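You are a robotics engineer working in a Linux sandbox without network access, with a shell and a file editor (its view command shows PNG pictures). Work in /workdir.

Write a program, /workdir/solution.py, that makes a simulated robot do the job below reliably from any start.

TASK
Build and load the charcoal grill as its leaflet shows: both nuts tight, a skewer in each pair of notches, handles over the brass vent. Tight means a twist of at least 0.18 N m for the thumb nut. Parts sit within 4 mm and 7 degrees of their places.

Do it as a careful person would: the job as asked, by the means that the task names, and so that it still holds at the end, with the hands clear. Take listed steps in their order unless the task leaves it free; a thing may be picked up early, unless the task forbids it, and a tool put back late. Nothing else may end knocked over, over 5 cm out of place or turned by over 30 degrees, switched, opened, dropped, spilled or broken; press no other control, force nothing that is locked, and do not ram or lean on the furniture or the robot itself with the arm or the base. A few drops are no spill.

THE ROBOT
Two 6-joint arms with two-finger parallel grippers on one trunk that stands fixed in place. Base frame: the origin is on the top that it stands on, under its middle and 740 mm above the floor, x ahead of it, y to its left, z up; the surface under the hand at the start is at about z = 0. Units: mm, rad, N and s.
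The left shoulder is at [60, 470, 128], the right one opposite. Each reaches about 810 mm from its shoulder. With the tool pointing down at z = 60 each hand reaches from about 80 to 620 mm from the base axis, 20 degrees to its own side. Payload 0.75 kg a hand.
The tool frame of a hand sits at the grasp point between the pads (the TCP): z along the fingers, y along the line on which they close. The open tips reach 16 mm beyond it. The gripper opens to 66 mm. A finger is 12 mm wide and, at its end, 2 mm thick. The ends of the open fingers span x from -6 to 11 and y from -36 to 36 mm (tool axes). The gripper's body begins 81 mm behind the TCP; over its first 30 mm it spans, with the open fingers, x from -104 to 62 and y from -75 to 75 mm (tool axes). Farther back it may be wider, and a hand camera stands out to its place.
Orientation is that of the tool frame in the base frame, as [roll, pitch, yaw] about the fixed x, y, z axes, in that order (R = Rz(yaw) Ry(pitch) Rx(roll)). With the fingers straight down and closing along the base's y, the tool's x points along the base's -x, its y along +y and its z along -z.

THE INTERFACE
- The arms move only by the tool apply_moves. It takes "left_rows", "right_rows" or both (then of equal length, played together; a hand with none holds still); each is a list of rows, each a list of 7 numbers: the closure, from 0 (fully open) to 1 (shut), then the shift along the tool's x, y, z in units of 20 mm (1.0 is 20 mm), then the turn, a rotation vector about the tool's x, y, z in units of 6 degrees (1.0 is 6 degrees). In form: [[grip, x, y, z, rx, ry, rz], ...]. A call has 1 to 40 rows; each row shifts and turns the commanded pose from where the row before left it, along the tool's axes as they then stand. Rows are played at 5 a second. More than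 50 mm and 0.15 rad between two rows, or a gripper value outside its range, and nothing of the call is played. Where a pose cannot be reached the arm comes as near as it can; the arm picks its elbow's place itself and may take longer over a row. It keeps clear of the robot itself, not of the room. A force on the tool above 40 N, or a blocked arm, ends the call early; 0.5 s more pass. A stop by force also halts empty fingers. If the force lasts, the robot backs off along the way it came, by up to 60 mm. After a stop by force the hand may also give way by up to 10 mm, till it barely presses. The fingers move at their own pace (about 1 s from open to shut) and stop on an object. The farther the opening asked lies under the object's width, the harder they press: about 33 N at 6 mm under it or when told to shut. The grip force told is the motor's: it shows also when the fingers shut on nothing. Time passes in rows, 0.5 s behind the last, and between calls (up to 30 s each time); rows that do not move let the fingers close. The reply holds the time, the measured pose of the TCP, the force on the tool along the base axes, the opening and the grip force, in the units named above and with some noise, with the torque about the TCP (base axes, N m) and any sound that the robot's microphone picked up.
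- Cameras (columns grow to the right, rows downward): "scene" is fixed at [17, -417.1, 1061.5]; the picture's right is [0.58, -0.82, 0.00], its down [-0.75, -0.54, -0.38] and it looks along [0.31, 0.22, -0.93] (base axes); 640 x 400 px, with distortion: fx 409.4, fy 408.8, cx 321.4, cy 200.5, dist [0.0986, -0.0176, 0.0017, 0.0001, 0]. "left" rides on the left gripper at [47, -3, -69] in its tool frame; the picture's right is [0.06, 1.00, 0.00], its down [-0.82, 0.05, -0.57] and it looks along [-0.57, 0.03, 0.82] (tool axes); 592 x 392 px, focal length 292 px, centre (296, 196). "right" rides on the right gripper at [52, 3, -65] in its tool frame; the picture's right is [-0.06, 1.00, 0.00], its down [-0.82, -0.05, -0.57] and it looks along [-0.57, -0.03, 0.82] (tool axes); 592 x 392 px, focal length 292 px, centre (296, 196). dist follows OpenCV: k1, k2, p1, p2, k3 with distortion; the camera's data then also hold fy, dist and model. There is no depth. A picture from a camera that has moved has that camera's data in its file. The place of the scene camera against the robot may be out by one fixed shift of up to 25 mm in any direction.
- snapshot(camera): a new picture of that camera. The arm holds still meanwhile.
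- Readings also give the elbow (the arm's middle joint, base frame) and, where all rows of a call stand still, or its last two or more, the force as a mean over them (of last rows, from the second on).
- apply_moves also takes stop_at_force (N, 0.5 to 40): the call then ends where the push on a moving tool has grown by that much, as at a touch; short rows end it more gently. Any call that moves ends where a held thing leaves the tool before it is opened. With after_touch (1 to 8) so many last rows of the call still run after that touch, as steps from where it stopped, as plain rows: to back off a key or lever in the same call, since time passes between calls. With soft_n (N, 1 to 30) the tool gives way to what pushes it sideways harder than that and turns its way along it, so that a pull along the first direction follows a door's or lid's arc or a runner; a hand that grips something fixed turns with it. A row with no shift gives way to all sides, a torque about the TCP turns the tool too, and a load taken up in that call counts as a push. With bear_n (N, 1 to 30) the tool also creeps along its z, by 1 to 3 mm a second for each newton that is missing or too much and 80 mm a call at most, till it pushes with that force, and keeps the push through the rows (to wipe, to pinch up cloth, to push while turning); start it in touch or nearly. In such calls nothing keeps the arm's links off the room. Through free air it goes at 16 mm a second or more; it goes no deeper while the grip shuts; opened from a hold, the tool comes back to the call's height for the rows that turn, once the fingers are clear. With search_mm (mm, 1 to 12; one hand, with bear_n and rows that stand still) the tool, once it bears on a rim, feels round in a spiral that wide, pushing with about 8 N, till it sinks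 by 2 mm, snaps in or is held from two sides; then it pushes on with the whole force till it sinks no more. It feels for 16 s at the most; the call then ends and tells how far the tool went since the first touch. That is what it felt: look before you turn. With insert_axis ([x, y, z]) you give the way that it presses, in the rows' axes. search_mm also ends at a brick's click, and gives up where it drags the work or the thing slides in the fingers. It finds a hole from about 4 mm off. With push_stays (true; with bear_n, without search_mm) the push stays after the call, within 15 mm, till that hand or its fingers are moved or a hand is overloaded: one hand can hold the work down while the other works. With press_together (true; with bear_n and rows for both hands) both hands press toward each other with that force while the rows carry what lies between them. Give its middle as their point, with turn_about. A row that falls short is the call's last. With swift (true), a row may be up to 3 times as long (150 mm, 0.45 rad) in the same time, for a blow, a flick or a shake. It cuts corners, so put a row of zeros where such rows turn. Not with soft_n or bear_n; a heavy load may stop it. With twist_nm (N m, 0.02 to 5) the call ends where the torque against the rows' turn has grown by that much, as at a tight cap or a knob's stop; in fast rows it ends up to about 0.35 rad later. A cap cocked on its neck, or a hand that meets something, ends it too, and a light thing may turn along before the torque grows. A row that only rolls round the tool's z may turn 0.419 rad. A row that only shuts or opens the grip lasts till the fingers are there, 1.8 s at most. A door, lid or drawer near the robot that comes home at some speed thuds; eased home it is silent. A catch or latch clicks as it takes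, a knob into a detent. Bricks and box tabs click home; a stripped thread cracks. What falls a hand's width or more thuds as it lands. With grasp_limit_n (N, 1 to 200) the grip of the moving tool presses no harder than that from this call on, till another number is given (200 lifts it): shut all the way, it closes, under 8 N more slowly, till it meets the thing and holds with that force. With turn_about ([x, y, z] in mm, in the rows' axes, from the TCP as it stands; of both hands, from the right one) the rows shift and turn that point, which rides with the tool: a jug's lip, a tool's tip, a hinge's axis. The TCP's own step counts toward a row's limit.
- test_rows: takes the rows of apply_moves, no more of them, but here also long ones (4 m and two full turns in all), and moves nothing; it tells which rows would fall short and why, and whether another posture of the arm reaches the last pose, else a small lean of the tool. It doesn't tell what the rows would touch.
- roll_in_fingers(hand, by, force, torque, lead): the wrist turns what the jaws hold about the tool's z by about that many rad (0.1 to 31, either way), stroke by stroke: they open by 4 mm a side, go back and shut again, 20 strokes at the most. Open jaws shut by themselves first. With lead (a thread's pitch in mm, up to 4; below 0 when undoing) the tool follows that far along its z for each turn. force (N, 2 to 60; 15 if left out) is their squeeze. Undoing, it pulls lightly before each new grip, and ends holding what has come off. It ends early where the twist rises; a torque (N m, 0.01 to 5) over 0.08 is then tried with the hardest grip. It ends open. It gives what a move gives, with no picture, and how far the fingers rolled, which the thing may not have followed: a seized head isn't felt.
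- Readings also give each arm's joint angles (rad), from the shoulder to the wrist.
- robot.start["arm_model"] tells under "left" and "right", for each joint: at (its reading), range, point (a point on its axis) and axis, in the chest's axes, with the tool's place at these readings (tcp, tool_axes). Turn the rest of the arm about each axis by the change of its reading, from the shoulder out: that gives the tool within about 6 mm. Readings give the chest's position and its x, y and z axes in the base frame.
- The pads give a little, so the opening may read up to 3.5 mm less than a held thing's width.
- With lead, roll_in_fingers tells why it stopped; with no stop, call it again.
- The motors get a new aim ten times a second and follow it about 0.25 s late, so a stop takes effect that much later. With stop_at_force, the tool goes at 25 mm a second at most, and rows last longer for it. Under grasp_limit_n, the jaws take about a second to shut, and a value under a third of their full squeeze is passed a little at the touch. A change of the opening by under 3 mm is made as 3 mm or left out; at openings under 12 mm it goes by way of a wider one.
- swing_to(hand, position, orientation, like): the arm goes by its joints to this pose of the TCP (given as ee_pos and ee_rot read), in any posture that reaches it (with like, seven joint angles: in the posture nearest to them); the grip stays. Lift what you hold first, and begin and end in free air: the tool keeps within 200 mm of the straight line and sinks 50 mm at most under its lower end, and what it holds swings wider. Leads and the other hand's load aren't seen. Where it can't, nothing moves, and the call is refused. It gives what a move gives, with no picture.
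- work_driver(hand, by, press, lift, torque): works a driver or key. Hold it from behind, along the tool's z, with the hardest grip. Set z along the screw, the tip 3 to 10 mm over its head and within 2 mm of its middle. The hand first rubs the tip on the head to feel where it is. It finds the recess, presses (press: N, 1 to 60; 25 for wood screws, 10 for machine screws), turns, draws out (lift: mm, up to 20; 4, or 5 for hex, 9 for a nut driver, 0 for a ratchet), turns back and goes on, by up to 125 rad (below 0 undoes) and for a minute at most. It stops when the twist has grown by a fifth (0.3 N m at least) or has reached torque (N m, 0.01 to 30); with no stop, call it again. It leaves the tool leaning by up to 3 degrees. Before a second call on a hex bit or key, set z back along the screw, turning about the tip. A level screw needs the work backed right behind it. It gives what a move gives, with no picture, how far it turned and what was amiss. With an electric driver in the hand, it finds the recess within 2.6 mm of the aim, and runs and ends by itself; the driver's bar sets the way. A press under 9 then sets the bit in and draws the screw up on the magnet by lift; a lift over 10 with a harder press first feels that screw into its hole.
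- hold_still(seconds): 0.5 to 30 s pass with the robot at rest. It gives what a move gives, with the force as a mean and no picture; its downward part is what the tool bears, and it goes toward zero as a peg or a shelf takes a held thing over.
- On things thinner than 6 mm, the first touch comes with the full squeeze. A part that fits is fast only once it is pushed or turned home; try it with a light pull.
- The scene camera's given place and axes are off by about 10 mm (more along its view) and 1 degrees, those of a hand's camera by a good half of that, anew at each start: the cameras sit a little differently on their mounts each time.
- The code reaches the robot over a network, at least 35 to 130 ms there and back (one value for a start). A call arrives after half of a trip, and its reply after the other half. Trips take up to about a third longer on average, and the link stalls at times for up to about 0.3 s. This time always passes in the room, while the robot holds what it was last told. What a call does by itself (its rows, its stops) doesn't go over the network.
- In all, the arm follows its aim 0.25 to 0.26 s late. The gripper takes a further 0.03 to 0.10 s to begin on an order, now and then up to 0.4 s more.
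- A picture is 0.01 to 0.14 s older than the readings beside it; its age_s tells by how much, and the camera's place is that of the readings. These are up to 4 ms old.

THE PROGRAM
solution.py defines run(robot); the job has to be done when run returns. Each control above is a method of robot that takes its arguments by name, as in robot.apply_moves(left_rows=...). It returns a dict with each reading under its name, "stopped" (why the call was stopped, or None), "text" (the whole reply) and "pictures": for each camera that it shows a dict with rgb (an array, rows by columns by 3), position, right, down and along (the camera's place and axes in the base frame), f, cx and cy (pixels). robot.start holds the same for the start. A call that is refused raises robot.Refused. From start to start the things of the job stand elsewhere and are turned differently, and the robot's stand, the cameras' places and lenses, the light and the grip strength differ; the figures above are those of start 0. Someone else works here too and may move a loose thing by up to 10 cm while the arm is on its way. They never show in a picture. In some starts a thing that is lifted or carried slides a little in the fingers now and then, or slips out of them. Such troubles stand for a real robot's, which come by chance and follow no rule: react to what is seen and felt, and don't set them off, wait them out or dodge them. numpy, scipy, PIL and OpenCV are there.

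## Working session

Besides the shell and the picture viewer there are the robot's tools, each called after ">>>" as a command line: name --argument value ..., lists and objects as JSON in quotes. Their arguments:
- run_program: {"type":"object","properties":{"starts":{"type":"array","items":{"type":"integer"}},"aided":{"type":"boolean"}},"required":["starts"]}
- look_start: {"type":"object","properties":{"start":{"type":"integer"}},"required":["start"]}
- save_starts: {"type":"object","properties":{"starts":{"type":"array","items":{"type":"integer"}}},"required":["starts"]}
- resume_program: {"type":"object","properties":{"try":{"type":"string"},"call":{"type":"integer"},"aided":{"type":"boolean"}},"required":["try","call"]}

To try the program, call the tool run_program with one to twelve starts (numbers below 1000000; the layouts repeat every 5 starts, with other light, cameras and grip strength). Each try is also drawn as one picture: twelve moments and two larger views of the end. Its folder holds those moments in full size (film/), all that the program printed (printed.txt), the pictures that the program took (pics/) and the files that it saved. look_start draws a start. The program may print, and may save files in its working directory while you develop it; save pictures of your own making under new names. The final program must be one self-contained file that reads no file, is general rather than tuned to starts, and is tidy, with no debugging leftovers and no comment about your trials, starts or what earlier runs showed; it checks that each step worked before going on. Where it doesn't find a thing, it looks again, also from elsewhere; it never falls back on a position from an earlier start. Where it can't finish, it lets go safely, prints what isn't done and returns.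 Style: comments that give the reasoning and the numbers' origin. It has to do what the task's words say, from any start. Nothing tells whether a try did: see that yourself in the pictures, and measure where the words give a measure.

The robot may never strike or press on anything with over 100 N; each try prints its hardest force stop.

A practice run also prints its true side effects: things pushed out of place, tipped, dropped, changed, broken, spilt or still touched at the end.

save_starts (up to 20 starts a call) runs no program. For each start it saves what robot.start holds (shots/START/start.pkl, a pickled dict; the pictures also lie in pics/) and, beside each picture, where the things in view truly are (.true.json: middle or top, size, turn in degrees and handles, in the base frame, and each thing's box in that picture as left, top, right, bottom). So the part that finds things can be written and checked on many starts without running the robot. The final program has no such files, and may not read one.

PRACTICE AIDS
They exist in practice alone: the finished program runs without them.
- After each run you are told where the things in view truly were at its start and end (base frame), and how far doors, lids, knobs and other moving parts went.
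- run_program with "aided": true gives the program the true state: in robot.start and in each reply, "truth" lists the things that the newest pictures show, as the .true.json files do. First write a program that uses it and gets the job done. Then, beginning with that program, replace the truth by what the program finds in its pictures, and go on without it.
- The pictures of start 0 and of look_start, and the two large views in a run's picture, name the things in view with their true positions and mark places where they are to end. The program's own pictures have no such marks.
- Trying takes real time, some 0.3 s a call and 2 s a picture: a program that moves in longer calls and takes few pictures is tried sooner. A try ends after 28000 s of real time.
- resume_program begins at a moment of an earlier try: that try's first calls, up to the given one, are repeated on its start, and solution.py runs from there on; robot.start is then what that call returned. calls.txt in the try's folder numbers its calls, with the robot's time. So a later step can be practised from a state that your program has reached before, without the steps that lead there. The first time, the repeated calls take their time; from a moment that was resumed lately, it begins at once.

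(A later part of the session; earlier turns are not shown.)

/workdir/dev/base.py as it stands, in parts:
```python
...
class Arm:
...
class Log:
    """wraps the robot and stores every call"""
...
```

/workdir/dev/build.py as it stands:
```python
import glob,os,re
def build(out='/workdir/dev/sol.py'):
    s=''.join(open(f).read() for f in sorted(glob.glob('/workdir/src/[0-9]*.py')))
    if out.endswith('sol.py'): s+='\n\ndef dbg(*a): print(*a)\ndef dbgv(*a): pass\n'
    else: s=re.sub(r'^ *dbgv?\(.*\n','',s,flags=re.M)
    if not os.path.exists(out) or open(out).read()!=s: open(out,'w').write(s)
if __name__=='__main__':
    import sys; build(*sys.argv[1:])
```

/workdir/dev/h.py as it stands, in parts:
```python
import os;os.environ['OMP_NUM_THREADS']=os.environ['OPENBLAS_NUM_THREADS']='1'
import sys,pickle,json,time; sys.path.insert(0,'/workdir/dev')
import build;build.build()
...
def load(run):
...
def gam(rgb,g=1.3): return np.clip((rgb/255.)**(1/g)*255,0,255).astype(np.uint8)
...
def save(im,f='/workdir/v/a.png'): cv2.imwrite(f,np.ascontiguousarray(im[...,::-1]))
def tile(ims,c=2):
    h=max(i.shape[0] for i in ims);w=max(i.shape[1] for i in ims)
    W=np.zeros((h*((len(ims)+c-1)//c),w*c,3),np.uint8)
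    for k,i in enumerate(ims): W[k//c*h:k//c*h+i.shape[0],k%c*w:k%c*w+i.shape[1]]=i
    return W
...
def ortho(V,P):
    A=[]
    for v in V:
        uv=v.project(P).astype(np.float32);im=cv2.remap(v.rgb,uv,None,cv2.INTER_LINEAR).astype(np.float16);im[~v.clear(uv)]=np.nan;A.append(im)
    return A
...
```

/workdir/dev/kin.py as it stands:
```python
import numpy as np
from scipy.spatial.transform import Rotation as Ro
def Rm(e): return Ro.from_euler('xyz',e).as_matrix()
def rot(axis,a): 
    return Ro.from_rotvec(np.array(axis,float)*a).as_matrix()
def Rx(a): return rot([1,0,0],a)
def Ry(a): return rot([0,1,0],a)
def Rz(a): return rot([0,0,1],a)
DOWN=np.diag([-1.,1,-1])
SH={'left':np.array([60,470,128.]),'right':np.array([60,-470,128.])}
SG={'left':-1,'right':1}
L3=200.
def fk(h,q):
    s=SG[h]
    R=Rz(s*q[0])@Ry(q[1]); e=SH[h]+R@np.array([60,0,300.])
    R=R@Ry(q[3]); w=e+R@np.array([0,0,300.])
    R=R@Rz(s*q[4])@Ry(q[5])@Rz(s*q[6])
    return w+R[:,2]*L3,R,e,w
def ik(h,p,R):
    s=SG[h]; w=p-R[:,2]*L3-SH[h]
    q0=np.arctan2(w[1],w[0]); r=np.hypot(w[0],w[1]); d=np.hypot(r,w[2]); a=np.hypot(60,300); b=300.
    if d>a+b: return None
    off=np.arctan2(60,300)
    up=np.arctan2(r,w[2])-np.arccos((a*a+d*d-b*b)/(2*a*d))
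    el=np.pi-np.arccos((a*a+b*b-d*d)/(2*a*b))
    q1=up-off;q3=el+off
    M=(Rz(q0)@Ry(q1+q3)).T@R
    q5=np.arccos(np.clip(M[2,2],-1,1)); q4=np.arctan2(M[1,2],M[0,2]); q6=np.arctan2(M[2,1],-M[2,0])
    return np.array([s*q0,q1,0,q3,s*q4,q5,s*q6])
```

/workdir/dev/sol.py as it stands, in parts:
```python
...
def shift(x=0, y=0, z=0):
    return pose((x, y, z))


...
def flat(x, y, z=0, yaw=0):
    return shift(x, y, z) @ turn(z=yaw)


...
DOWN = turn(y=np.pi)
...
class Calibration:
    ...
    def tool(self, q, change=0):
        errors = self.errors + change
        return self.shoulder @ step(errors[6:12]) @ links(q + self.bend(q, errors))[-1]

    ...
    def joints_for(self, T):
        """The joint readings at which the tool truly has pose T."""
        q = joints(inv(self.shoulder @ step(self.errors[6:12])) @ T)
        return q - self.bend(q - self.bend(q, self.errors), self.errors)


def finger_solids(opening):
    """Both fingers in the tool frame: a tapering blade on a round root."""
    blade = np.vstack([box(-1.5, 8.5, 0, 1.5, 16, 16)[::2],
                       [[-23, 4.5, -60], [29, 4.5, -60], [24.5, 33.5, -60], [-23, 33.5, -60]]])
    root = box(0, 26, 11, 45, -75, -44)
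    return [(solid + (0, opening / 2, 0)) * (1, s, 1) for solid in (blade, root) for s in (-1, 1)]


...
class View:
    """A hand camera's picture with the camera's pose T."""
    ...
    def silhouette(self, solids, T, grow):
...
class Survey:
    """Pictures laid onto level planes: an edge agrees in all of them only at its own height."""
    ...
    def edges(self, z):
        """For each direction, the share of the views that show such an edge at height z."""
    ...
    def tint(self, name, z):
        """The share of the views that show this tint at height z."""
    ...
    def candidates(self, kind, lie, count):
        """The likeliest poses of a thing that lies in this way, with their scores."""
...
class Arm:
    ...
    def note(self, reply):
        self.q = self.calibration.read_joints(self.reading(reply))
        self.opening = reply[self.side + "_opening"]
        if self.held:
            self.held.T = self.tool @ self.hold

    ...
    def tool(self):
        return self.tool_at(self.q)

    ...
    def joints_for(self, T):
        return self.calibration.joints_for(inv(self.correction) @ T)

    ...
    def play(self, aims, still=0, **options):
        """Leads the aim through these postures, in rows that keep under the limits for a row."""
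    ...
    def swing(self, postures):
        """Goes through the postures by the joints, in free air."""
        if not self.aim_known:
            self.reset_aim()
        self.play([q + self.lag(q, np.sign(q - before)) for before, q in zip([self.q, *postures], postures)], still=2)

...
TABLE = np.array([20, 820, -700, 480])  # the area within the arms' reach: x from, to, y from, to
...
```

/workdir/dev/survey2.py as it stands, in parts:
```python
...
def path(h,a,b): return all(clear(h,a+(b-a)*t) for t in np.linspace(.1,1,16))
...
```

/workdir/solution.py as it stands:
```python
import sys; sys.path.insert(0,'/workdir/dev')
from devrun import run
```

>>> run_program --starts '[21]'

```text
start 21: the program ran to its end; ended at 646 s after 277 calls; force stops 0; side effects: grill side2 is still touched; picture: runs/015_start21/film.png
truly, at the start (base frame, mm): grill case middle [286.0, -145.0, 53.0], turned -78.0 degrees; long firebrick middle [182.0, 18.0, 39.0], turned 6.0 degrees; long firebrick middle [187.0, 81.0, 39.0], turned -29.0 degrees; long firebrick middle [460.0, 85.0, 39.0], turned -5.0 degrees; long firebrick middle [365.0, 133.0, 39.0], turned 1.0 degrees; short firebrick middle [159.0, 186.0, 39.0], turned 18.0 degrees; short firebrick middle [437.0, 221.0, 39.0], turned -21.0 degrees; fire grate middle [527.0, -399.0, 9.0], turned -82.0 degrees; charcoal log middle [496.0, 6.0, 13.0], turned 5.0 degrees; charcoal log middle [504.0, -94.0, 13.0], turned 5.0 degrees; charcoal log middle [515.0, -245.0, 13.0], turned 20.0 degrees; brick clamp middle [172.0, 288.0, 14.0], turned -65.0 degrees; brick clamp middle [382.0, 326.0, 14.0], turned -87.0 degrees; skewer rest middle [401.0, -82.0, 10.0], turned -79.0 degrees; skewer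 rest middle [458.0, -57.0, 10.0], turned -88.0 degrees; tuna skewer middle [350.0, -379.0, 15.0], turned -85.0 degrees
truly, at the end (base frame, mm): grill case middle [286.0, -145.0, 53.0], turned -78.0 degrees; long firebrick middle [349.0, -187.0, 55.0], turned 102.0 degrees; long firebrick middle [327.0, -82.0, 55.0], turned -78.0 degrees; long firebrick middle [238.0, -106.0, 79.0], turned -76.0 degrees; long firebrick middle [245.0, -209.0, 55.0], turned 102.0 degrees; short firebrick middle [159.0, 186.0, 39.0], turned 18.0 degrees; short firebrick middle [437.0, 221.0, 39.0], turned -21.0 degrees; fire grate middle [527.0, -399.0, 9.0], turned -82.0 degrees; charcoal log middle [496.0, 6.0, 13.0], turned 5.0 degrees; charcoal log middle [504.0, -94.0, 13.0], turned 5.0 degrees; charcoal log middle [515.0, -245.0, 13.0], turned 20.0 degrees; brick clamp middle [172.0, 288.0, 14.0], turned -65.0 degrees; brick clamp middle [382.0, 326.0, 14.0], turned -87.0 degrees; skewer rest middle [401.0, -82.0, 10.0], turned -79.0 degrees; skewer rest middle [458.0, -57.0, 10.0], turned -88.0 degrees; tuna skewer middle [350.0, -379.0, 15.0], turned -85.0 degrees
```

```bash
cd /workdir && cut -c1-1500 runs/015_start21/dbg.txt | sed 's/array//g' | head -70
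```

```text
65 case [(0.83, 0.69), (0.37, 0.5), (0.35, 0.49), (0.27, 0.46), (0.36, 0.45)]
65 long brick [(0.86, 0.64), (0.85, 0.63), (0.69, 0.58), (0.26, 0.5), (0.26, 0.5), (0.25, 0.48), (0.36, 0.47), (0.27, 0.47)]
65 short brick [(0.83, 0.59), (0.8, 0.54), (0.57, 0.43), (0.25, 0.4), (0.23, 0.39), (0.24, 0.36)]
65 nut [(0.88, 0.83), (0.9, 0.77)]
65 skewer [(0.83, 0.49), (0.82, 0.46), (0.79, 0.45), (0.85, 0.44), (0.4, 0.35), (0.46, 0.33), (0.44, 0.33), (0.38, 0.3)]
65 clamp [(0.82, 0.61), (0.85, 0.57), (0.39, 0.41), (0.31, 0.38), (0.37, 0.38), (0.37, 0.35)]
65 rest [(0.86, 0.53), (0.79, 0.52), (0.35, 0.46), (0.34, 0.42), (0.41, 0.41), (0.35, 0.41)]
65 grate [(0.69, 0.35), (0.37, 0.32), (0.37, 0.31), (0.36, 0.29), (0.4, 0.28)]
65 log [(0.32, 0.46), (0.29, 0.4), (0.63, 0.37), (0.39, 0.36), (0.37, 0.35), (0.69, 0.35), (0.33, 0.33)]
92 case [(0.83, 0.68), (0.36, 0.51), (0.31, 0.49), (0.31, 0.49), (0.26, 0.46)]
92 long brick [(0.8, 0.64), (0.85, 0.62), (0.77, 0.57), (0.37, 0.53), (0.84, 0.51), (0.35, 0.5), (0.24, 0.49), (0.26, 0.48)]
92 short brick [(0.87, 0.67), (0.9, 0.58), (0.27, 0.45), (0.24, 0.45), (0.21, 0.39), (0.27, 0.38)]
92 nut [(0.87, 0.86), (0.89, 0.75)]
92 skewer [(0.84, 0.5), (0.8, 0.47), (0.86, 0.47), (0.83, 0.47), (0.46, 0.35), (0.4, 0.34), (0.43, 0.34), (0.36, 0.32)]
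92 clamp [(0.84, 0.69), (0.85, 0.64), (0.37, 0.43), (0.32, 0.43), (0.35, 0.43), (0.38, 0.39)]
92 rest [(0.85, 0.55), (0.87, 0.53), (0.34, 0.45), (0.34, 0.42), (0.34, 0.42)]
92 grate [(0.69, 0.36), (0.45, 0.34), (0.35, 0.33), (0.39, 0.29), (0.3, 0.29)]
92 log [(0.39, 0.48), (0.22, 0.41), (0.37, 0.38), (0.37, 0.36), (0.69, 0.36), (0.4, 0.35), (0.37, 0.34)]
118 case [(0.83, 0.68), (0.37, 0.51), (0.3, 0.49), (0.31, 0.49), (0.26, 0.46)]
118 long brick [(0.83, 0.71), (0.85, 0.66), (0.82, 0.64), (0.33, 0.57), (0.85, 0.57), (0.34, 0.55), (0.34, 0.54), (0.31, 0.54)]
118 short brick [(0.84, 0.72), (0.94, 0.7), (0.31, 0.5), (0.27, 0.49), (0.23, 0.48), (0.27, 0.46)]
118 nut [(0.89, 0.87), (0.89, 0.75)]
118 skewer [(0.84, 0.5), (0.85, 0.48), (0.81, 0.48), (0.84, 0.47), (0.45, 0.35), (0.41, 0.34), (0.39, 0.34), (0.37, 0.32)]
118 clamp [(0.85, 0.73), (0.87, 0.73), (0.38, 0.48), (0.37, 0.45), (0.33, 0.45), (0.39, 0.44)]
118 rest [(0.88, 0.54), (0.85, 0.54), (0.34, 0.44), (0.35, 0.44), (0.4, 0.4)]
118 grate [(0.68, 0.35), (0.45, 0.33), (0.35, 0.32), (0.36, 0.29), (0.38, 0.28)]
118 log [(0.39, 0.49), (0.21, 0.41), (0.37, 0.39), (0.35, 0.36), (0.43, 0.36), (0.71, 0.35), (0.39, 0.34)]
146 survey 66 elbow room 127.22831583598267 [('case', ([ 285., -148.,    0.]), 101, 0.85), ('long brick', ([183.,  15.,  -0.]), 6, 0.89), ('long brick', ([366., 130.,  -0.]), 1, 0.86), ('long brick', ([188.,  79.,  -0.]), 151, 0.88), ('long brick', ([460.,  81.,  -0.]), 174, 0.88), ('short brick', ([160., 184.,  -0.]), 17, 0.93), ('short brick', ([438., 217.,  -0.]), 158, 0.86), ('nut', ([ 411., -284.,    0.]), 19, 0.9), ('nut', ([ 405., -237.,    0.]), 77, 0.89), ('skewer', ([ 365., -428.,    5.]), 5, 0.89), ('skewer', ([ 361., -382.,    5.]), 5, 0.87), ('skewer', ([ 372., -519.,    5.]), 5, 0.89), ('skewer',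 ([ 368., -474.,    5.]), 5, 0.83), ('clamp', ([384., 322.,   0.]), 3, 0.87), ('clamp', ([174., 286.,   0.]), 24, 0.85), ('rest', ([457., -61.,   0.]), 91, 0.88), ('rest', ([401., -86.,  -0.]), 101, 0.86), ('grate', ([ 525., -405.,   -0.]), 97, 0.87), ('log', ([504., -98.,   0.]), 95, 0.72), ('leaflet', ([546., -91.,   0.]), 4, 0), ('wall', ([716., -30.,   0.]), 4, 0), ('wall', ([ 424., -567.,    0.]), -85, 0)]
146 == STEP 0 long brick t 402.4 real 357 cpu 67
150  check long brick [-0.1 -0.   0.  -0.   0.  -0. ] [('long brick', 1.0, 72), ('long brick', 0.55, 139)]
151    glide [ 0.2 -0.1  2.2] [-0.2  0.  -0.2] [ 1.2  4.2  0.4 -2.1 -1.6  5. ] [-1.  1.  1.  1. -1.  1.]
152    glide [ 1.1 -1.7  0.4] [ 0.  -0.1 -0.1] [ 2.   5.4 -7.8  2.2  2.5  2.8] [ 0.  1.  1. -1. -1.  1.]
153    glide [ 0.9 -1.7 -1.6] [ 0.4 -0.   0.1] [ 1.3 -1.5 -2.7  3.6 -2.7 -2.3] [-0.  1.  1. -0. -1.  0.]
154    glide [1.2 0.2 1.6] [-0.2 -0.2  0.1] [ 1.6  3.4 -0.4  1.6  2.  -1.4] [-0.  1.  1. -0. -1.  0.]
155    glide [ 0.9 -0.6  2.2] [-0.2 -0.1  0.2] [ 2.   5.9 -2.6 -0.1  0.1 -1.5] [-0.  1.  1. -0. -1.  0.]
156  gripped long brick 17.3
157    glide [-0.1 -1.1  1.2] [-0.1 -0.1  0. ] [ 0.2  6.7 -7.4  0.3  3.  -0. ] [ 0. -1. -1.  0.  1. -0.]
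158  hold long brick [ 0.8 -0.1  0.2  0.2  0.   0.2] 0.94 52 17.3
160  hold long brick [-0.  -0.1 -0.2  0.2  0.1  0. ] 0.93 53 17.3
161    glide [ 1.1 -0.1  0.3] [-0.2  0.1  0. ] [ 2.2 -4.   6.4 -0.1 -5.9  1.6] [ 1.  1.  1. -1. -1. -1.]
162  hold long brick [-0.4  0.1 -0.1 -0.1 -0.3  0. ] 1.0 52 17.3
162  sight [-0.  -0.1 -0.4] [ 0.1 -0.1  0. ] (0.8366071428571429, 210)
163    glide [-0.5  0.6  1.5] [-0.  -0.1 -0.1] [-1.1  2.1  2.5 -1.8 -3.7  1.1] [-0. -1.  1. -1.  1.  0.]
164    glide [-1.7  0.5 -0.8] [-0.  -0.1 -0.1] [-2.9  2.3 -6.2 -1.8  4.8  0.1] [-1.  1. -1. -1.  1. -1.]
165    glide [-0.1  0.6 -0.8] [-0.  -0.1 -0.1] [-0.4 -1.4 -0.8 -1.9  3.1  2.8] [-1.  1.  1. -1. -1.  0.]
166    glide [ 0.   0.8 -0.3] [-0.  -0.1 -0. ] [-0.8 -1.9  1.8 -1.   0.4  0.1] [-0.  1.  1. -1. -1.  1.]
167    glide [0.2 0.8 1.2] [-0.  -0.1 -0.1] [-0.5 -0.3  4.8 -1.  -4.3  2.5] [-0.  1.  1. -1. -1.  0.]
167  lowered -1.805678757465273 [ 0.8 -0.3 -1.8  0.  -0.   0. ]
169    glide [-0.3 -0.3  1.3] [ 0. -0.  0.] [-0.1  2.6  0.7 -0.  -3.2 -0.1] [ 0. -1. -1.  0.  1. -0.]
170  placed long brick [ 0.6  0.4 -1.3  0.  -0.4  0.1] (1.0, 72)
170 == STEP 1 long brick t 450.4 real 399 cpu 68
173  check long brick [ 0.6 -0.4 -0.   0.   0.  -0. ] [('long brick', 0.92, 129), ('short brick', 0.72, 71)]
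174    glide [-2.2 -1.3 -1.2] [-0.3 -0.   0. ] [ -2.7   6.4 -16.1  -1.6   5.2  -2.9] [-1.  1. -1.  0.  1.  0.]
175    glide [-1.5  0.   1.2] [ 0.1  0.1 -0.1] [-3.1  4.4 -4.4  1.5  1.8 -1. ] [-0. -1.  1.  0. -1.  0.]
176    glide [-1.1  0.2 -0.6] [ 0.  -0.1 -0.2] [-1.6  1.2 -4.3 -1.   3.7  1.3] [-0. -1.  1.  0. -1.  0.]
177    glide [ 1.   0.7 -0.8] [-0.2  0.   0.1] [ 1.5 -9.5 15.3 -0.  -8.7  0.5] [-1.  1.  1. -1. -1.  1.]
178    glide [ 0.7 -1.5 -7.2] [-0.3  0.2  0.2] [  1.   -1.  -22.1   2.2  17.4  -2.2] [-0.  1.  1. -0. -1.  0.]
179    glide [ 0.3 -2.3 -4.7] [-0.4  0.1  0. ] [  1.6   3.5 -22.4  -0.3  11.8   1.4] [-0.  1.  1. -0. -1.  0.]
180    glide [ 0.3 -1.7 -1.1] [-0.3  0.1  0. ] [  1.1   3.4 -10.    0.3   1.6   1. ] [-0.  1.  1. -0. -1.  0.]
181  gripped long brick 17.3
182    glide [-0.5 -1.   0.8] [-0.2 -0.1  0.1] [ 0.2  2.2 -1.  -1.9 -4.3 -1.7] [ 0. -1. -1. -0.  1. -0.]
183  hold long brick [ 1.2  0.1 -0.3 -0.2  0.1  0.1] 0.85 53 17.3
185  hold long brick [ 0.3 -0.1 -0.3  0.1  0.1 -0. ] 0.9 53 17.3
186    glide [0.9 2.6 2.5] [ 0.2 -0.2 -0.1] [-1.4 -3.3 13.7 -0.1 -5.4 -0.3] [ 1.  1.  1.  1. -1.  1.]
187  hold long brick [-0.5 -0.   0.1 -0.   0.3 -0. ] 0.9 53 17.3
187  sight [-0.3  0.6 -0.2] [ 0.  -0.1  0. ] (0.8924129353233831, 132)
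188    glide [ 1.1 -0.1  2. ] [ 0.1  0.  -0. ] [ 1.3  0.4  6.3  1.8 -6.1  1.4] [ 0.  0.  1.  1. -1.  0.]
189    glide [-1.   0.   1.4] [-0. -0. -0.] [-1.6  3.1 -0.1 -0.5 -2.9 -0.9] [-1.  1. -1.  1.  1. -1.]
190    glide [-0.6  0.8  1.3] [-0.1 -0.  -0. ] [-1.6 -0.3  5.  -1.2 -5.3 -0.7] [-1.  1.  1. -0. -1. -0.]
191    glide [-0.8  1.7  3.9] [-0.1 -0.1 -0. ] [ -2.3   0.8  12.1  -2.7 -12.2  -1. ] [-1.  1.  1. -1. -1. -0.]
```

```bash
cd /workdir && awk '$1>=196' runs/015_start21/dbg.txt | grep -v "^ " | cut -c1-130 | sed 's/  */ /g' | awk '{ if ($2=="glide") {split($0,a,"]"); print a[1] "]" a[3] "]"} else print}' | head -100; python - <<'E'
import json
for t in json.load(open('/workdir/shots/0/pics/000_scene.true.json'))['things']:
    print({k:t[k] for k in t if k in('name','size','foot_top_z')}) if t['name'] not in globals().setdefault('S',set()) else 0; S.add(t['name'])
E
```

```text
196 glide [ 1.1 -0.2 2.6] [ 2.1 -2. 12. -0.1 -12.7 6.1]
197 placed long brick [ 0.3 0.1 -1.8 0.1 0.6 0.2] (0.934889434889435, 74)
197 == STEP 2 long brick t 492.2 real 439 cpu 68
197 spot [200. 0.] 30
201 check long brick [ 0.2 0.2 0. 0. -0. 0. ] [('long brick', 1.0, 71), ('long brick', 0.84, 121), ('short brick', 0.69, 7
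202 glide [-2. -0.6 -0. ] [ 3.5 3.5 -5.7 1.5 2.7 6.3]
203 glide [-1. -0.6 0.6] [ 3.3 2.9 -2.4 -2.3 1.8 7.2]
204 glide [-1.1 -0.3 0. ] [ 0.5 -0.5 0.8 4.1 -3.6 1.6]
205 gripped long brick 17.3
206 glide [-0.4 1.6 -2.2] [ -1.4 2.1 -10.4 -0.6 5. -4.6]
207 hold long brick [ 1.3 -0.1 -0.4 0.2 0.2 -0.1] 0.97 51 17.3
209 hold long brick [ 0.4 0.1 0.4 -0.1 -0.1 -0.1] 1.0 52 17.3
210 glide [-0.9 -1.3 -0.8] [ 1.7 -4.6 5. 2.1 -0.5 0.1]
211 glide [-0.8 -1. 2.1] [ 1.4 -0.3 7.8 1.8 -7.6 -4.7]
211 down 0.06460679193189378
213 glide [-0.1 0.4 0.1] [-0.4 1.6 -2.1 0.9 0.4 -0.3]
217 check long brick [-1.9 0.4 0. -0. 0. -0. ] [('long brick', 1.0, 70)]
218 glide [0.9 0.3 2.5] [ 1.4 3.6 2.4 0.4 -1. -3.8]
219 glide [0.4 0.2 1.8] [ 0.8 0.3 5.5 -0.5 -5.8 -0.3]
220 glide [0.5 0.5 0.9] [ 1.5 -0.2 3.4 -1.9 -1.9 -1.1]
221 gripped long brick 17.3
222 glide [-0.3 -1.2 1.5] [-0.6 4.1 -1.9 1.4 -3.5 -0.8]
223 hold long brick [ 1.2 0. -0. -0. 0.2 0.2] 0.92 52 17.3
225 hold long brick [-0.7 -0.1 0.1 0.1 0.2 -0.1] 0.94 52 17.3
226 glide [0.4 0.4 1.7] [-2.5 0.7 5.2 5.1 -5.5 -2.5]
227 hold long brick [-0.1 0. 0.2 -0.1 -0.6 0.1] 0.94 51 17.3
227 sight [0.2 0.1 0.4] [ 0.1 0. -0.1] (0.9119718309859155, 162)
228 glide [-1.2 0.6 0.7] [-3.6 -1.5 4.4 -0.9 -8.1 -1.2]
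229 glide [1. 0.9 2.7] [ 0.2 1. 8.6 1.3 -7. 2.7]
230 glide [0.5 0.8 0.9] [ 0.8 -2.6 6.4 -1.8 -5.5 -1.5]
231 glide [0.7 0.7 1.1] [ 1.3 -1.9 6.4 -1.1 -5.5 4.8]
232 glide [0.4 1.1 0.5] [-0.4 -4.1 7. -1.1 -5.3 4.1]
233 glide [0.5 0.4 2.1] [ 0.6 0.7 7.3 -0.3 -9.8 4.8]
233 lowered -0.8616185329185235 [ 0.2 -0.4 -0.9 0. 0. 0. ]
235 glide [0.1 0.6 1.1] [-1.2 -3.3 7.6 0.7 -9. -1.4]
236 placed long brick [ 0.4 -0.3 -0.7 0.3 0.7 0.3] (1.0, 72)
236 == STEP 3 long brick t 559.4 real 497 cpu 69
236 spot [200. 0.] 30
240 check long brick [ 0.4 -0.2 -0. 0. 0. 0. ] [('long brick', 1.0, 69), ('short brick', 0.56, 84), ('rest', 0.77, 240)]
241 glide [0.1 1.2 0.3] [-1. 4.2 -6.6 -2. 1.9 -1.1]
242 glide [-0.2 1.2 -1.4] [ -0.6 4.1 -12.4 -2.1 7.9 0.5]
243 glide [0.5 0.4 0.1] [-0.2 1.5 -2.5 -2.6 2.8 0.7]
244 gripped long brick 17.3
245 glide [-0.9 0.9 0.6] [-0.9 6.5 -9.8 2.4 1.8 -1.3]
246 hold long brick [ 1.4 0. -0.2 0. 0.4 -0. ] 0.95 53 17.3
248 hold long brick [-0. -0. 0. 0.1 -0.4 -0.1] 0.91 52 17.3
249 glide [ 1. -1.6 0.2] [-0.8 -5.8 10.5 -0.4 -4.2 1.3]
250 glide [ 0.7 -1.4 1.8] [-1.4 -3.8 12.8 1.9 -9.7 -5.4]
250 down -0.21234486892822702
252 glide [-0. 0.4 -1.7] [ 0.3 -0.3 -5.1 -1.2 4.7 1.5]
256 check long brick [-1.2 0.3 0. -0. 0. 0. ] [('long brick', 1.0, 72)]
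257 glide [-0.4 0.7 -2.1] [-0.5 -4.7 0.7 -1.8 2.7 1.2]
258 glide [-1. -0.9 -1.1] [-1. 3.4 -9.5 -1.1 6.9 -0.4]
259 glide [-0.9 -1.5 -0.3] [-0.5 3.2 -6.4 -1.1 -0.2 2.1]
260 glide [0.5 1.4 0. ] [-0.5 -3.5 6.1 1.9 -0.4 1.2]
261 glide [-0.5 -0.7 -0.7] [-1. 4.1 -9.4 1.2 8.2 -3.1]
262 gripped long brick 17.3
263 glide [-0. -0.5 2. ] [ -0.4 -1.2 8.5 1.4 -11.4 -0.4]
264 hold long brick [ 0.9 0.1 -0. -0.2 -0.2 0. ] 0.94 51 17.3
266 hold long brick [-0.2 -0.1 -0.3 0.1 0.4 0. ] 1.0 51 17.3
267 glide [0.3 1. 1.9] [ -1.4 -5. 13.9 1.8 -14.8 -0.6]
268 hold long brick [ 0. 0.1 -0. -0.1 -0.2 0.1] 1.0 51 17.3
268 sight [ 0.4 -0.3 0.6] [0.1 0. 0. ] (0.9512036434612883, 87)
269 glide [-0.3 -1.2 0.2] [ 2.1 2.1 -2.2 -2.9 -3.1 5.1]
270 glide [15. -0.4 4.7] [28. -1. 17.8 13.1 3.3 37.8]
271 glide [15. -1.8 3.3] [27.6 2.7 7.7 17.2 11.2 38.6]
271 lowered 25.960943614662906 [ -4.2 -16.2 26. -0. -0. 0. ]
272 glide [13.1 -2.8 2.9] [23.8 6.6 0.8 18.4 12.8 40.5]
273 glide [14.7 -1.2 7.1] [25.9 5.5 17.3 17.9 -2. 37.7]
273 jiggled 1.5 22.970626552635817
274 glide [12. -2. 3.3] [20.8 0.6 10.9 17.5 -0.5 40.9]
275 glide [14.7 -1.5 9.8] [26.2 12.6 16.5 18. -3.3 38.8]
275 jiggled 2.5 23.056061353588813
276 glide [10.9 -2.9 3.2] [19. 3. 7.1 17.9 -1.4 36. ]
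277 glide [15. -2.1 9.6] [27. 11.8 17. 19. -6. 39.3]
277 jiggled 4 22.863019760398966
277 TROUBLE it does not go in
277 Traceback (most recent call last):
sol.Trouble: it does not go in
{'name': 'grill case', 'size': [272.0, 131.0, 106.0], 'foot_top_z': [0.0, 107.0]}
{'name': 'long firebrick', 'size': [106.0, 18.0, 78.0], 'foot_top_z': [0.0, 78.0]}
{'name': 'short firebrick', 'size': [86.0, 18.0, 78.0], 'foot_top_z': [0.0, 78.0]}
{'name': 'fire grate', 'size': [173.0, 83.0, 18.0], 'foot_top_z': [0.0, 18.0]}
{'name': 'charcoal log', 'size': [30.0, 70.0, 26.0], 'foot_top_z': [0.0, 26.0]}
{'name': 'brick clamp', 'size': [55.0, 133.0, 27.0], 'foot_top_z': [0.0, 27.0]}
{'name': 'skewer rest', 'size': [208.0, 14.0, 20.0], 'foot_top_z': [0.0, 20.0]}
{'name': 'tuna skewer', 'size': [23.0, 168.0, 21.0], 'foot_top_z': [4.0, 25.0]}
```

```bash
cd /workdir && cat > dev/exp3.py <<'E'
import sys; sys.path.insert(0,'/workdir/dev')
from h import *
from base import Log
def run(robot):
    np.set_printoptions(precision=1)
    robot=Log(robot);R=Arm(robot,'right');L=Arm(robot,'left')
    L.swing([L.joints_for(shift(330,380,280)@DOWN)])
    T=flat(300,-50,170,1.5)@DOWN
    R.swing([R.joints_for(T)])
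    def sw(T): o=robot.swing_to(hand='right',position=T[:3,3].tolist(),orientation=Rotation.from_matrix(T[:3,:3]).as_euler('xyz').tolist());R.note(o);R.aim=T
    J=R.calibration.read_joints;f=open('out.txt','w')
    def rep(tag,T): print(tag,R.tool[:3,3]-T[:3,3],((J(T)-R.q)*1000).round(),[l for l in robot.log[-1][2]['text'].split('\n') if not l.startswith(('left','right','chest','time'))] or '',file=f,flush=True)
    for kw in ({},dict(soft_n=30),dict(swift=True),dict(stop_at_force=35)):
        sw(T)
        for k in range(5):
            R.play([J(shift(z=z)@T) for z in (20,10,5,0)],2,**kw);rep(list(kw),T)
    for k in range(5): sw(shift(z=20)@T);sw(T);rep('swing',T)
    for k in range(12):
        U=shift(x=.5*k)@T;R.play([J(U)],1,soft_n=30);rep(('soft',k),T)
    for k in range(12):
        U=shift(x=-.5*k)@T;sw(U);rep(('swing',k),T)
E
sed -i 's/devrun/exp3/' solution.py
```

```text
(no output)
```

>>> run_program --starts '[21]'

```text
start 21: the program ran to its end; ended at 85 s after 62 calls; force stops 0; side effects: none; picture: runs/016_start21/film.png
truly, at the start (base frame, mm): grill case middle [286.0, -145.0, 53.0], turned -78.0 degrees; long firebrick middle [182.0, 18.0, 39.0], turned 6.0 degrees; long firebrick middle [187.0, 81.0, 39.0], turned -29.0 degrees; long firebrick middle [460.0, 85.0, 39.0], turned -5.0 degrees; long firebrick middle [365.0, 133.0, 39.0], turned 1.0 degrees; short firebrick middle [159.0, 186.0, 39.0], turned 18.0 degrees; short firebrick middle [437.0, 221.0, 39.0], turned -21.0 degrees; fire grate middle [527.0, -399.0, 9.0], turned -82.0 degrees; charcoal log middle [496.0, 6.0, 13.0], turned 5.0 degrees; charcoal log middle [504.0, -94.0, 13.0], turned 5.0 degrees; charcoal log middle [515.0, -245.0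, 13.0], turned 20.0 degrees; brick clamp middle [172.0, 288.0, 14.0], turned -65.0 degrees; brick clamp middle [382.0, 326.0, 14.0], turned -87.0 degrees; skewer rest middle [401.0, -82.0, 10.0], turned -79.0 degrees; skewer rest middle [458.0, -57.0, 10.0], turned -88.0 degrees; tuna skewer middle [350.0, -379.0, 15.0], turned -85.0 degrees
truly, at the end (base frame, mm): grill case middle [286.0, -145.0, 53.0], turned -78.0 degrees; long firebrick middle [182.0, 18.0, 39.0], turned 6.0 degrees; long firebrick middle [187.0, 81.0, 39.0], turned -29.0 degrees; long firebrick middle [460.0, 85.0, 39.0], turned -5.0 degrees; long firebrick middle [365.0, 133.0, 39.0], turned 1.0 degrees; short firebrick middle [159.0, 186.0, 39.0], turned 18.0 degrees; short firebrick middle [437.0, 221.0, 39.0], turned -21.0 degrees; fire grate middle [527.0, -399.0, 9.0], turned -82.0 degrees; charcoal log middle [496.0, 6.0, 13.0], turned 5.0 degrees; charcoal log middle [504.0, -94.0, 13.0], turned 5.0 degrees; charcoal log middle [515.0, -245.0, 13.0], turned 20.0 degrees; brick clamp middle [172.0, 288.0, 14.0], turned -65.0 degrees; brick clamp middle [382.0, 326.0, 14.0], turned -87.0 degrees; skewer rest middle [401.0, -82.0, 10.0], turned -79.0 degrees; skewer rest middle [458.0, -57.0, 10.0], turned -88.0 degrees; tuna skewer middle [350.0, -379.0, 15.0], turned -85.0 degrees
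```

```bash
cd /workdir && sed 's/  */ /g' runs/016_start21/out.txt | cut -c1-200
```

```text
[] [ 0.7 -1.5 -3.5] [ 4. -4. -5. -4. -0. 2.] 
[] [-0.2 -1.9 -5.1] [ 2. -4. -11. -1. 2. -0.] 
[] [ 0.4 -1.2 -3.4] [ 3. -4. -5. -2. 0. 0.] 
[] [ 0.2 -1. -3.9] [ 3. -3. -9. -3. 4. 0.] 
[] [ 0.2 -1. -3.1] [ 2. -3. -5. -2. 0. 0.] 
['soft_n'] [ 0.3 -1. -4.2] [ 3. -5. -6. -3. 2. 0.] 
['soft_n'] [ 0.4 -0.8 -4.4] [ 3. -6. -6. -3. 2. 0.] 
['soft_n'] [ 0.1 -1. -4.7] [ 2. -6. -6. -2. 1. -0.] 
['soft_n'] [ 0.2 -0.5 -3.8] [ 2. -6. -3. -3. -0. -0.] 
['soft_n'] [ 0.2 -1. -4.7] [ 2. -6. -6. -2. 1. -0.] 
['swift'] [ 0.1 -1.1 -4.4] [ 2. -5. -6. -2. 0. -0.] 
['swift'] [-0.1 -1. -5.8] [ 1. -7. -8. -1. 2. -1.] 
['swift'] [ 0.2 -0.6 -3.4] [ 2. -6. -2. -3. -1. -0.] 
['swift'] [ 0.3 -0.4 -3.4] [ 2. -7. -0. -3. -2. -0.] 
['swift'] [ 0.6 -0.7 -5.2] [ 3. -8. -5. -2. 2. 0.] 
['stop_at_force'] [ 0.6 -0.6 -4.7] [ 3. -8. -2. -2. -0. 0.] 
['stop_at_force'] [ 0.5 -0.8 -5.2] [ 3. -7. -5. -2. 2. 0.] 
['stop_at_force'] [ 0.5 -0.3 -4.1] [ 2. -8. -1. -3. -0. 0.] 
['stop_at_force'] [ 0.4 -0.7 -5.2] [ 2. -8. -5. -2. 2. -0.] 
['stop_at_force'] [ 0. -0.9 -6.1] [ 2. -8. -7. -3. 2. -0.] 
swing [ 0.1 -0.7 -4.6] [ 2. -7. -4. -2. 0. -1.] 
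swing [ 0.6 -0.6 -4.1] [ 3. -8. -0. -2. -2. 0.] 
swing [ 0.3 -0.8 -4.4] [ 2. -7. -4. -2. -1. -0.] 
swing [ 0.5 -0.5 -3.9] [ 2. -8. 0. -2. -3. -0.] 
swing [ 0.3 -0.7 -4.8] [ 2. -7. -4. -2. 1. -0.] 
('soft', 0) [ 0.3 -0.7 -5.1] [ 2. -7. -5. -2. 2. -0.] 
('soft', 1) [ 0.3 -0.7 -5.1] [ 2. -7. -5. -2. 2. -0.] 
('soft', 2) [ 0.3 -0.7 -5.1] [ 2. -7. -5. -2. 2. -0.] 
('soft', 3) [ 0.3 -0.7 -5.1] [ 2. -7. -5. -2. 2. -0.] 
('soft', 4) [ 0.3 -0.7 -5.2] [ 2. -7. -6. -2. 2. -0.] 
('soft', 5) [ 0.3 -0.7 -5.2] [ 2. -7. -5. -2. 2. 2.] 
('soft', 6) [ 0.6 -0.9 -6.4] [ 3. -10. -5. -3. 1. 3.] 
('soft', 7) [ 0.6 -0.9 -6.4] [ 3. -10. -5. -3. 1. 3.] 
('soft', 8) [ 1.6 -1.5 -6.5] [ 5. -10. -5. -2. 1. 5.] 
('soft', 9) [ 1.8 -1.5 -6.6] [ 6. -11. -5. -2. 1. 5.] 
('soft', 10) [ 1.8 -1.5 -6.6] [ 6. -11. -5. -2. 1. 5.] 
('soft', 11) [ 2.5 -1.4 -8. ] [ 7. -15. -3. -3. 0. 7.] 
('swing', 0) [ 1.2 -0.7 -8.2] [ 4. -15. -4. -3. 1. 2.] 
('swing', 1) [ 0.8 -0.5 -8.2] [ 3. -14. -4. -3. 1. 3.] 
('swing', 2) [ 0.1 -0.8 -9.6] [ 2. -13. -11. -3. 6. -0.] 
('swing', 3) [ 0. -0.7 -9.7] [ 2. -14. -10. -3. 5. 1.] 
('swing', 4) [ -0.6 -0.4 -10.4] [ 1. -15. -11. -3. 5. 0.] 
('swing', 5) [ -0.6 -0.4 -10.4] [ 1. -15. -11. -3. 5. 0.] 
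('swing', 6) [ -1.5 -0.5 -11.3] [ -1. -15. -14. -3. 6. -1.] 
('swing', 7) [ -2.2 -0.6 -11.8] [ -2. -14. -16. -2. 6. -3.] 
('swing', 8) [ -2.2 -0.6 -11.8] [ -2. -14. -16. -2. 6. -3.] 
('swing', 9) [ -2.7 -0.3 -11.8] [ -4. -14. -16. -2. 6. -4.] 
('swing', 10) [ -2.7 -0.3 -11.8] [ -4. -14. -16. -2. 6. -4.] 
('swing', 11) [ -4.1 -0.5 -13.8] [ -6. -16. -21. -3. 6. -8.] 
```

```bash
cd /workdir && sed -i 's/exp3/devrun/' solution.py && ls runs/015_start21/pics | head -5 && cat >> dev/h.py <<'E'
def runviews(run,state=0,n=None):
    import glob
    job=pickle.load(open(f'/workdir/runs/{run}/state{state}.pkl','rb'))[0];V=[]
    for f in sorted(glob.glob(f'/workdir/runs/{run}/pics/*.png')):
        i,h=os.path.basename(f)[:-4].split('_')[:2]
        if h=='scene' or int(i)==0 or (n and not n(int(i))): continue
        p=json.load(open(f[:-3]+'json'));p['rgb']=cv2.imread(f)[...,::-1].copy()
        v=View(p,getattr(job,h).calibration);v.h=h;v.i=int(i);v.mask=v.silhouette(finger_solids(66),v.calibration.tool(v.q),4);V.append(v)
    return job,V
E
cat > dev/f6.py <<'E'
from h import *
import warnings;warnings.filterwarnings('ignore')
job,V=runviews('015_start21');print([v.i for v in V][:35]);V=V[:30]
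known=[b for b in job.scene if b.kind!='log']
A=np.array([380,640,-330,90]);S=Survey(V,known,A)
xs=np.arange(380,640,1.5)[:S.size[0]];ys=np.arange(-330,90,1.5)
P=np.stack([*np.meshgrid(xs,ys),np.full((len(ys),len(xs)),20.)],-1)
M=gam(np.nan_to_num(np.nanmedian(np.array(ortho(V,P)),0)).astype(np.float32),1.8)
ims=[M]+[np.dstack([m]*3) for m in (S.tint('grey',27),S.tint('green',27),S.tint('green',0),S.edges(27.).max(0),S.edges(12.).max(0))]
save(cv2.resize(tile([i[::-1] for i in ims],6),None,fx=1.25,fy=1.25))
S=Survey(V,known,TABLE)
for s,T in S.candidates('log',np.eye(4),12): print(round(s,2),T[:2,3].round())
E
python dev/f6.py
```

```text
000_left.json
000_left.png
000_right.json
000_right.png
000_scene.json
[6, 8, 11, 15, 18, 21, 23, 26, 28, 31, 34, 36, 39, 41, 44, 47, 50, 52, 57, 60, 62, 65, 67, 70, 72, 75, 77, 80, 82, 84, 88, 90, 93, 95, 98]
0.46 [ 146. -475.]
0.42 [497.   0.]
0.42 [504. -98.]
0.4 [ 143. -493.]
0.37 [ 143. -457.]
0.37 [ 308. -570.]
0.36 [ 78. 380.]
0.36 [ 326. -568.]
0.35 [ 436. -492.]
0.35 [ 348. -566.]
0.35 [ 402. -562.]
0.35 [ 371. -565.]
```

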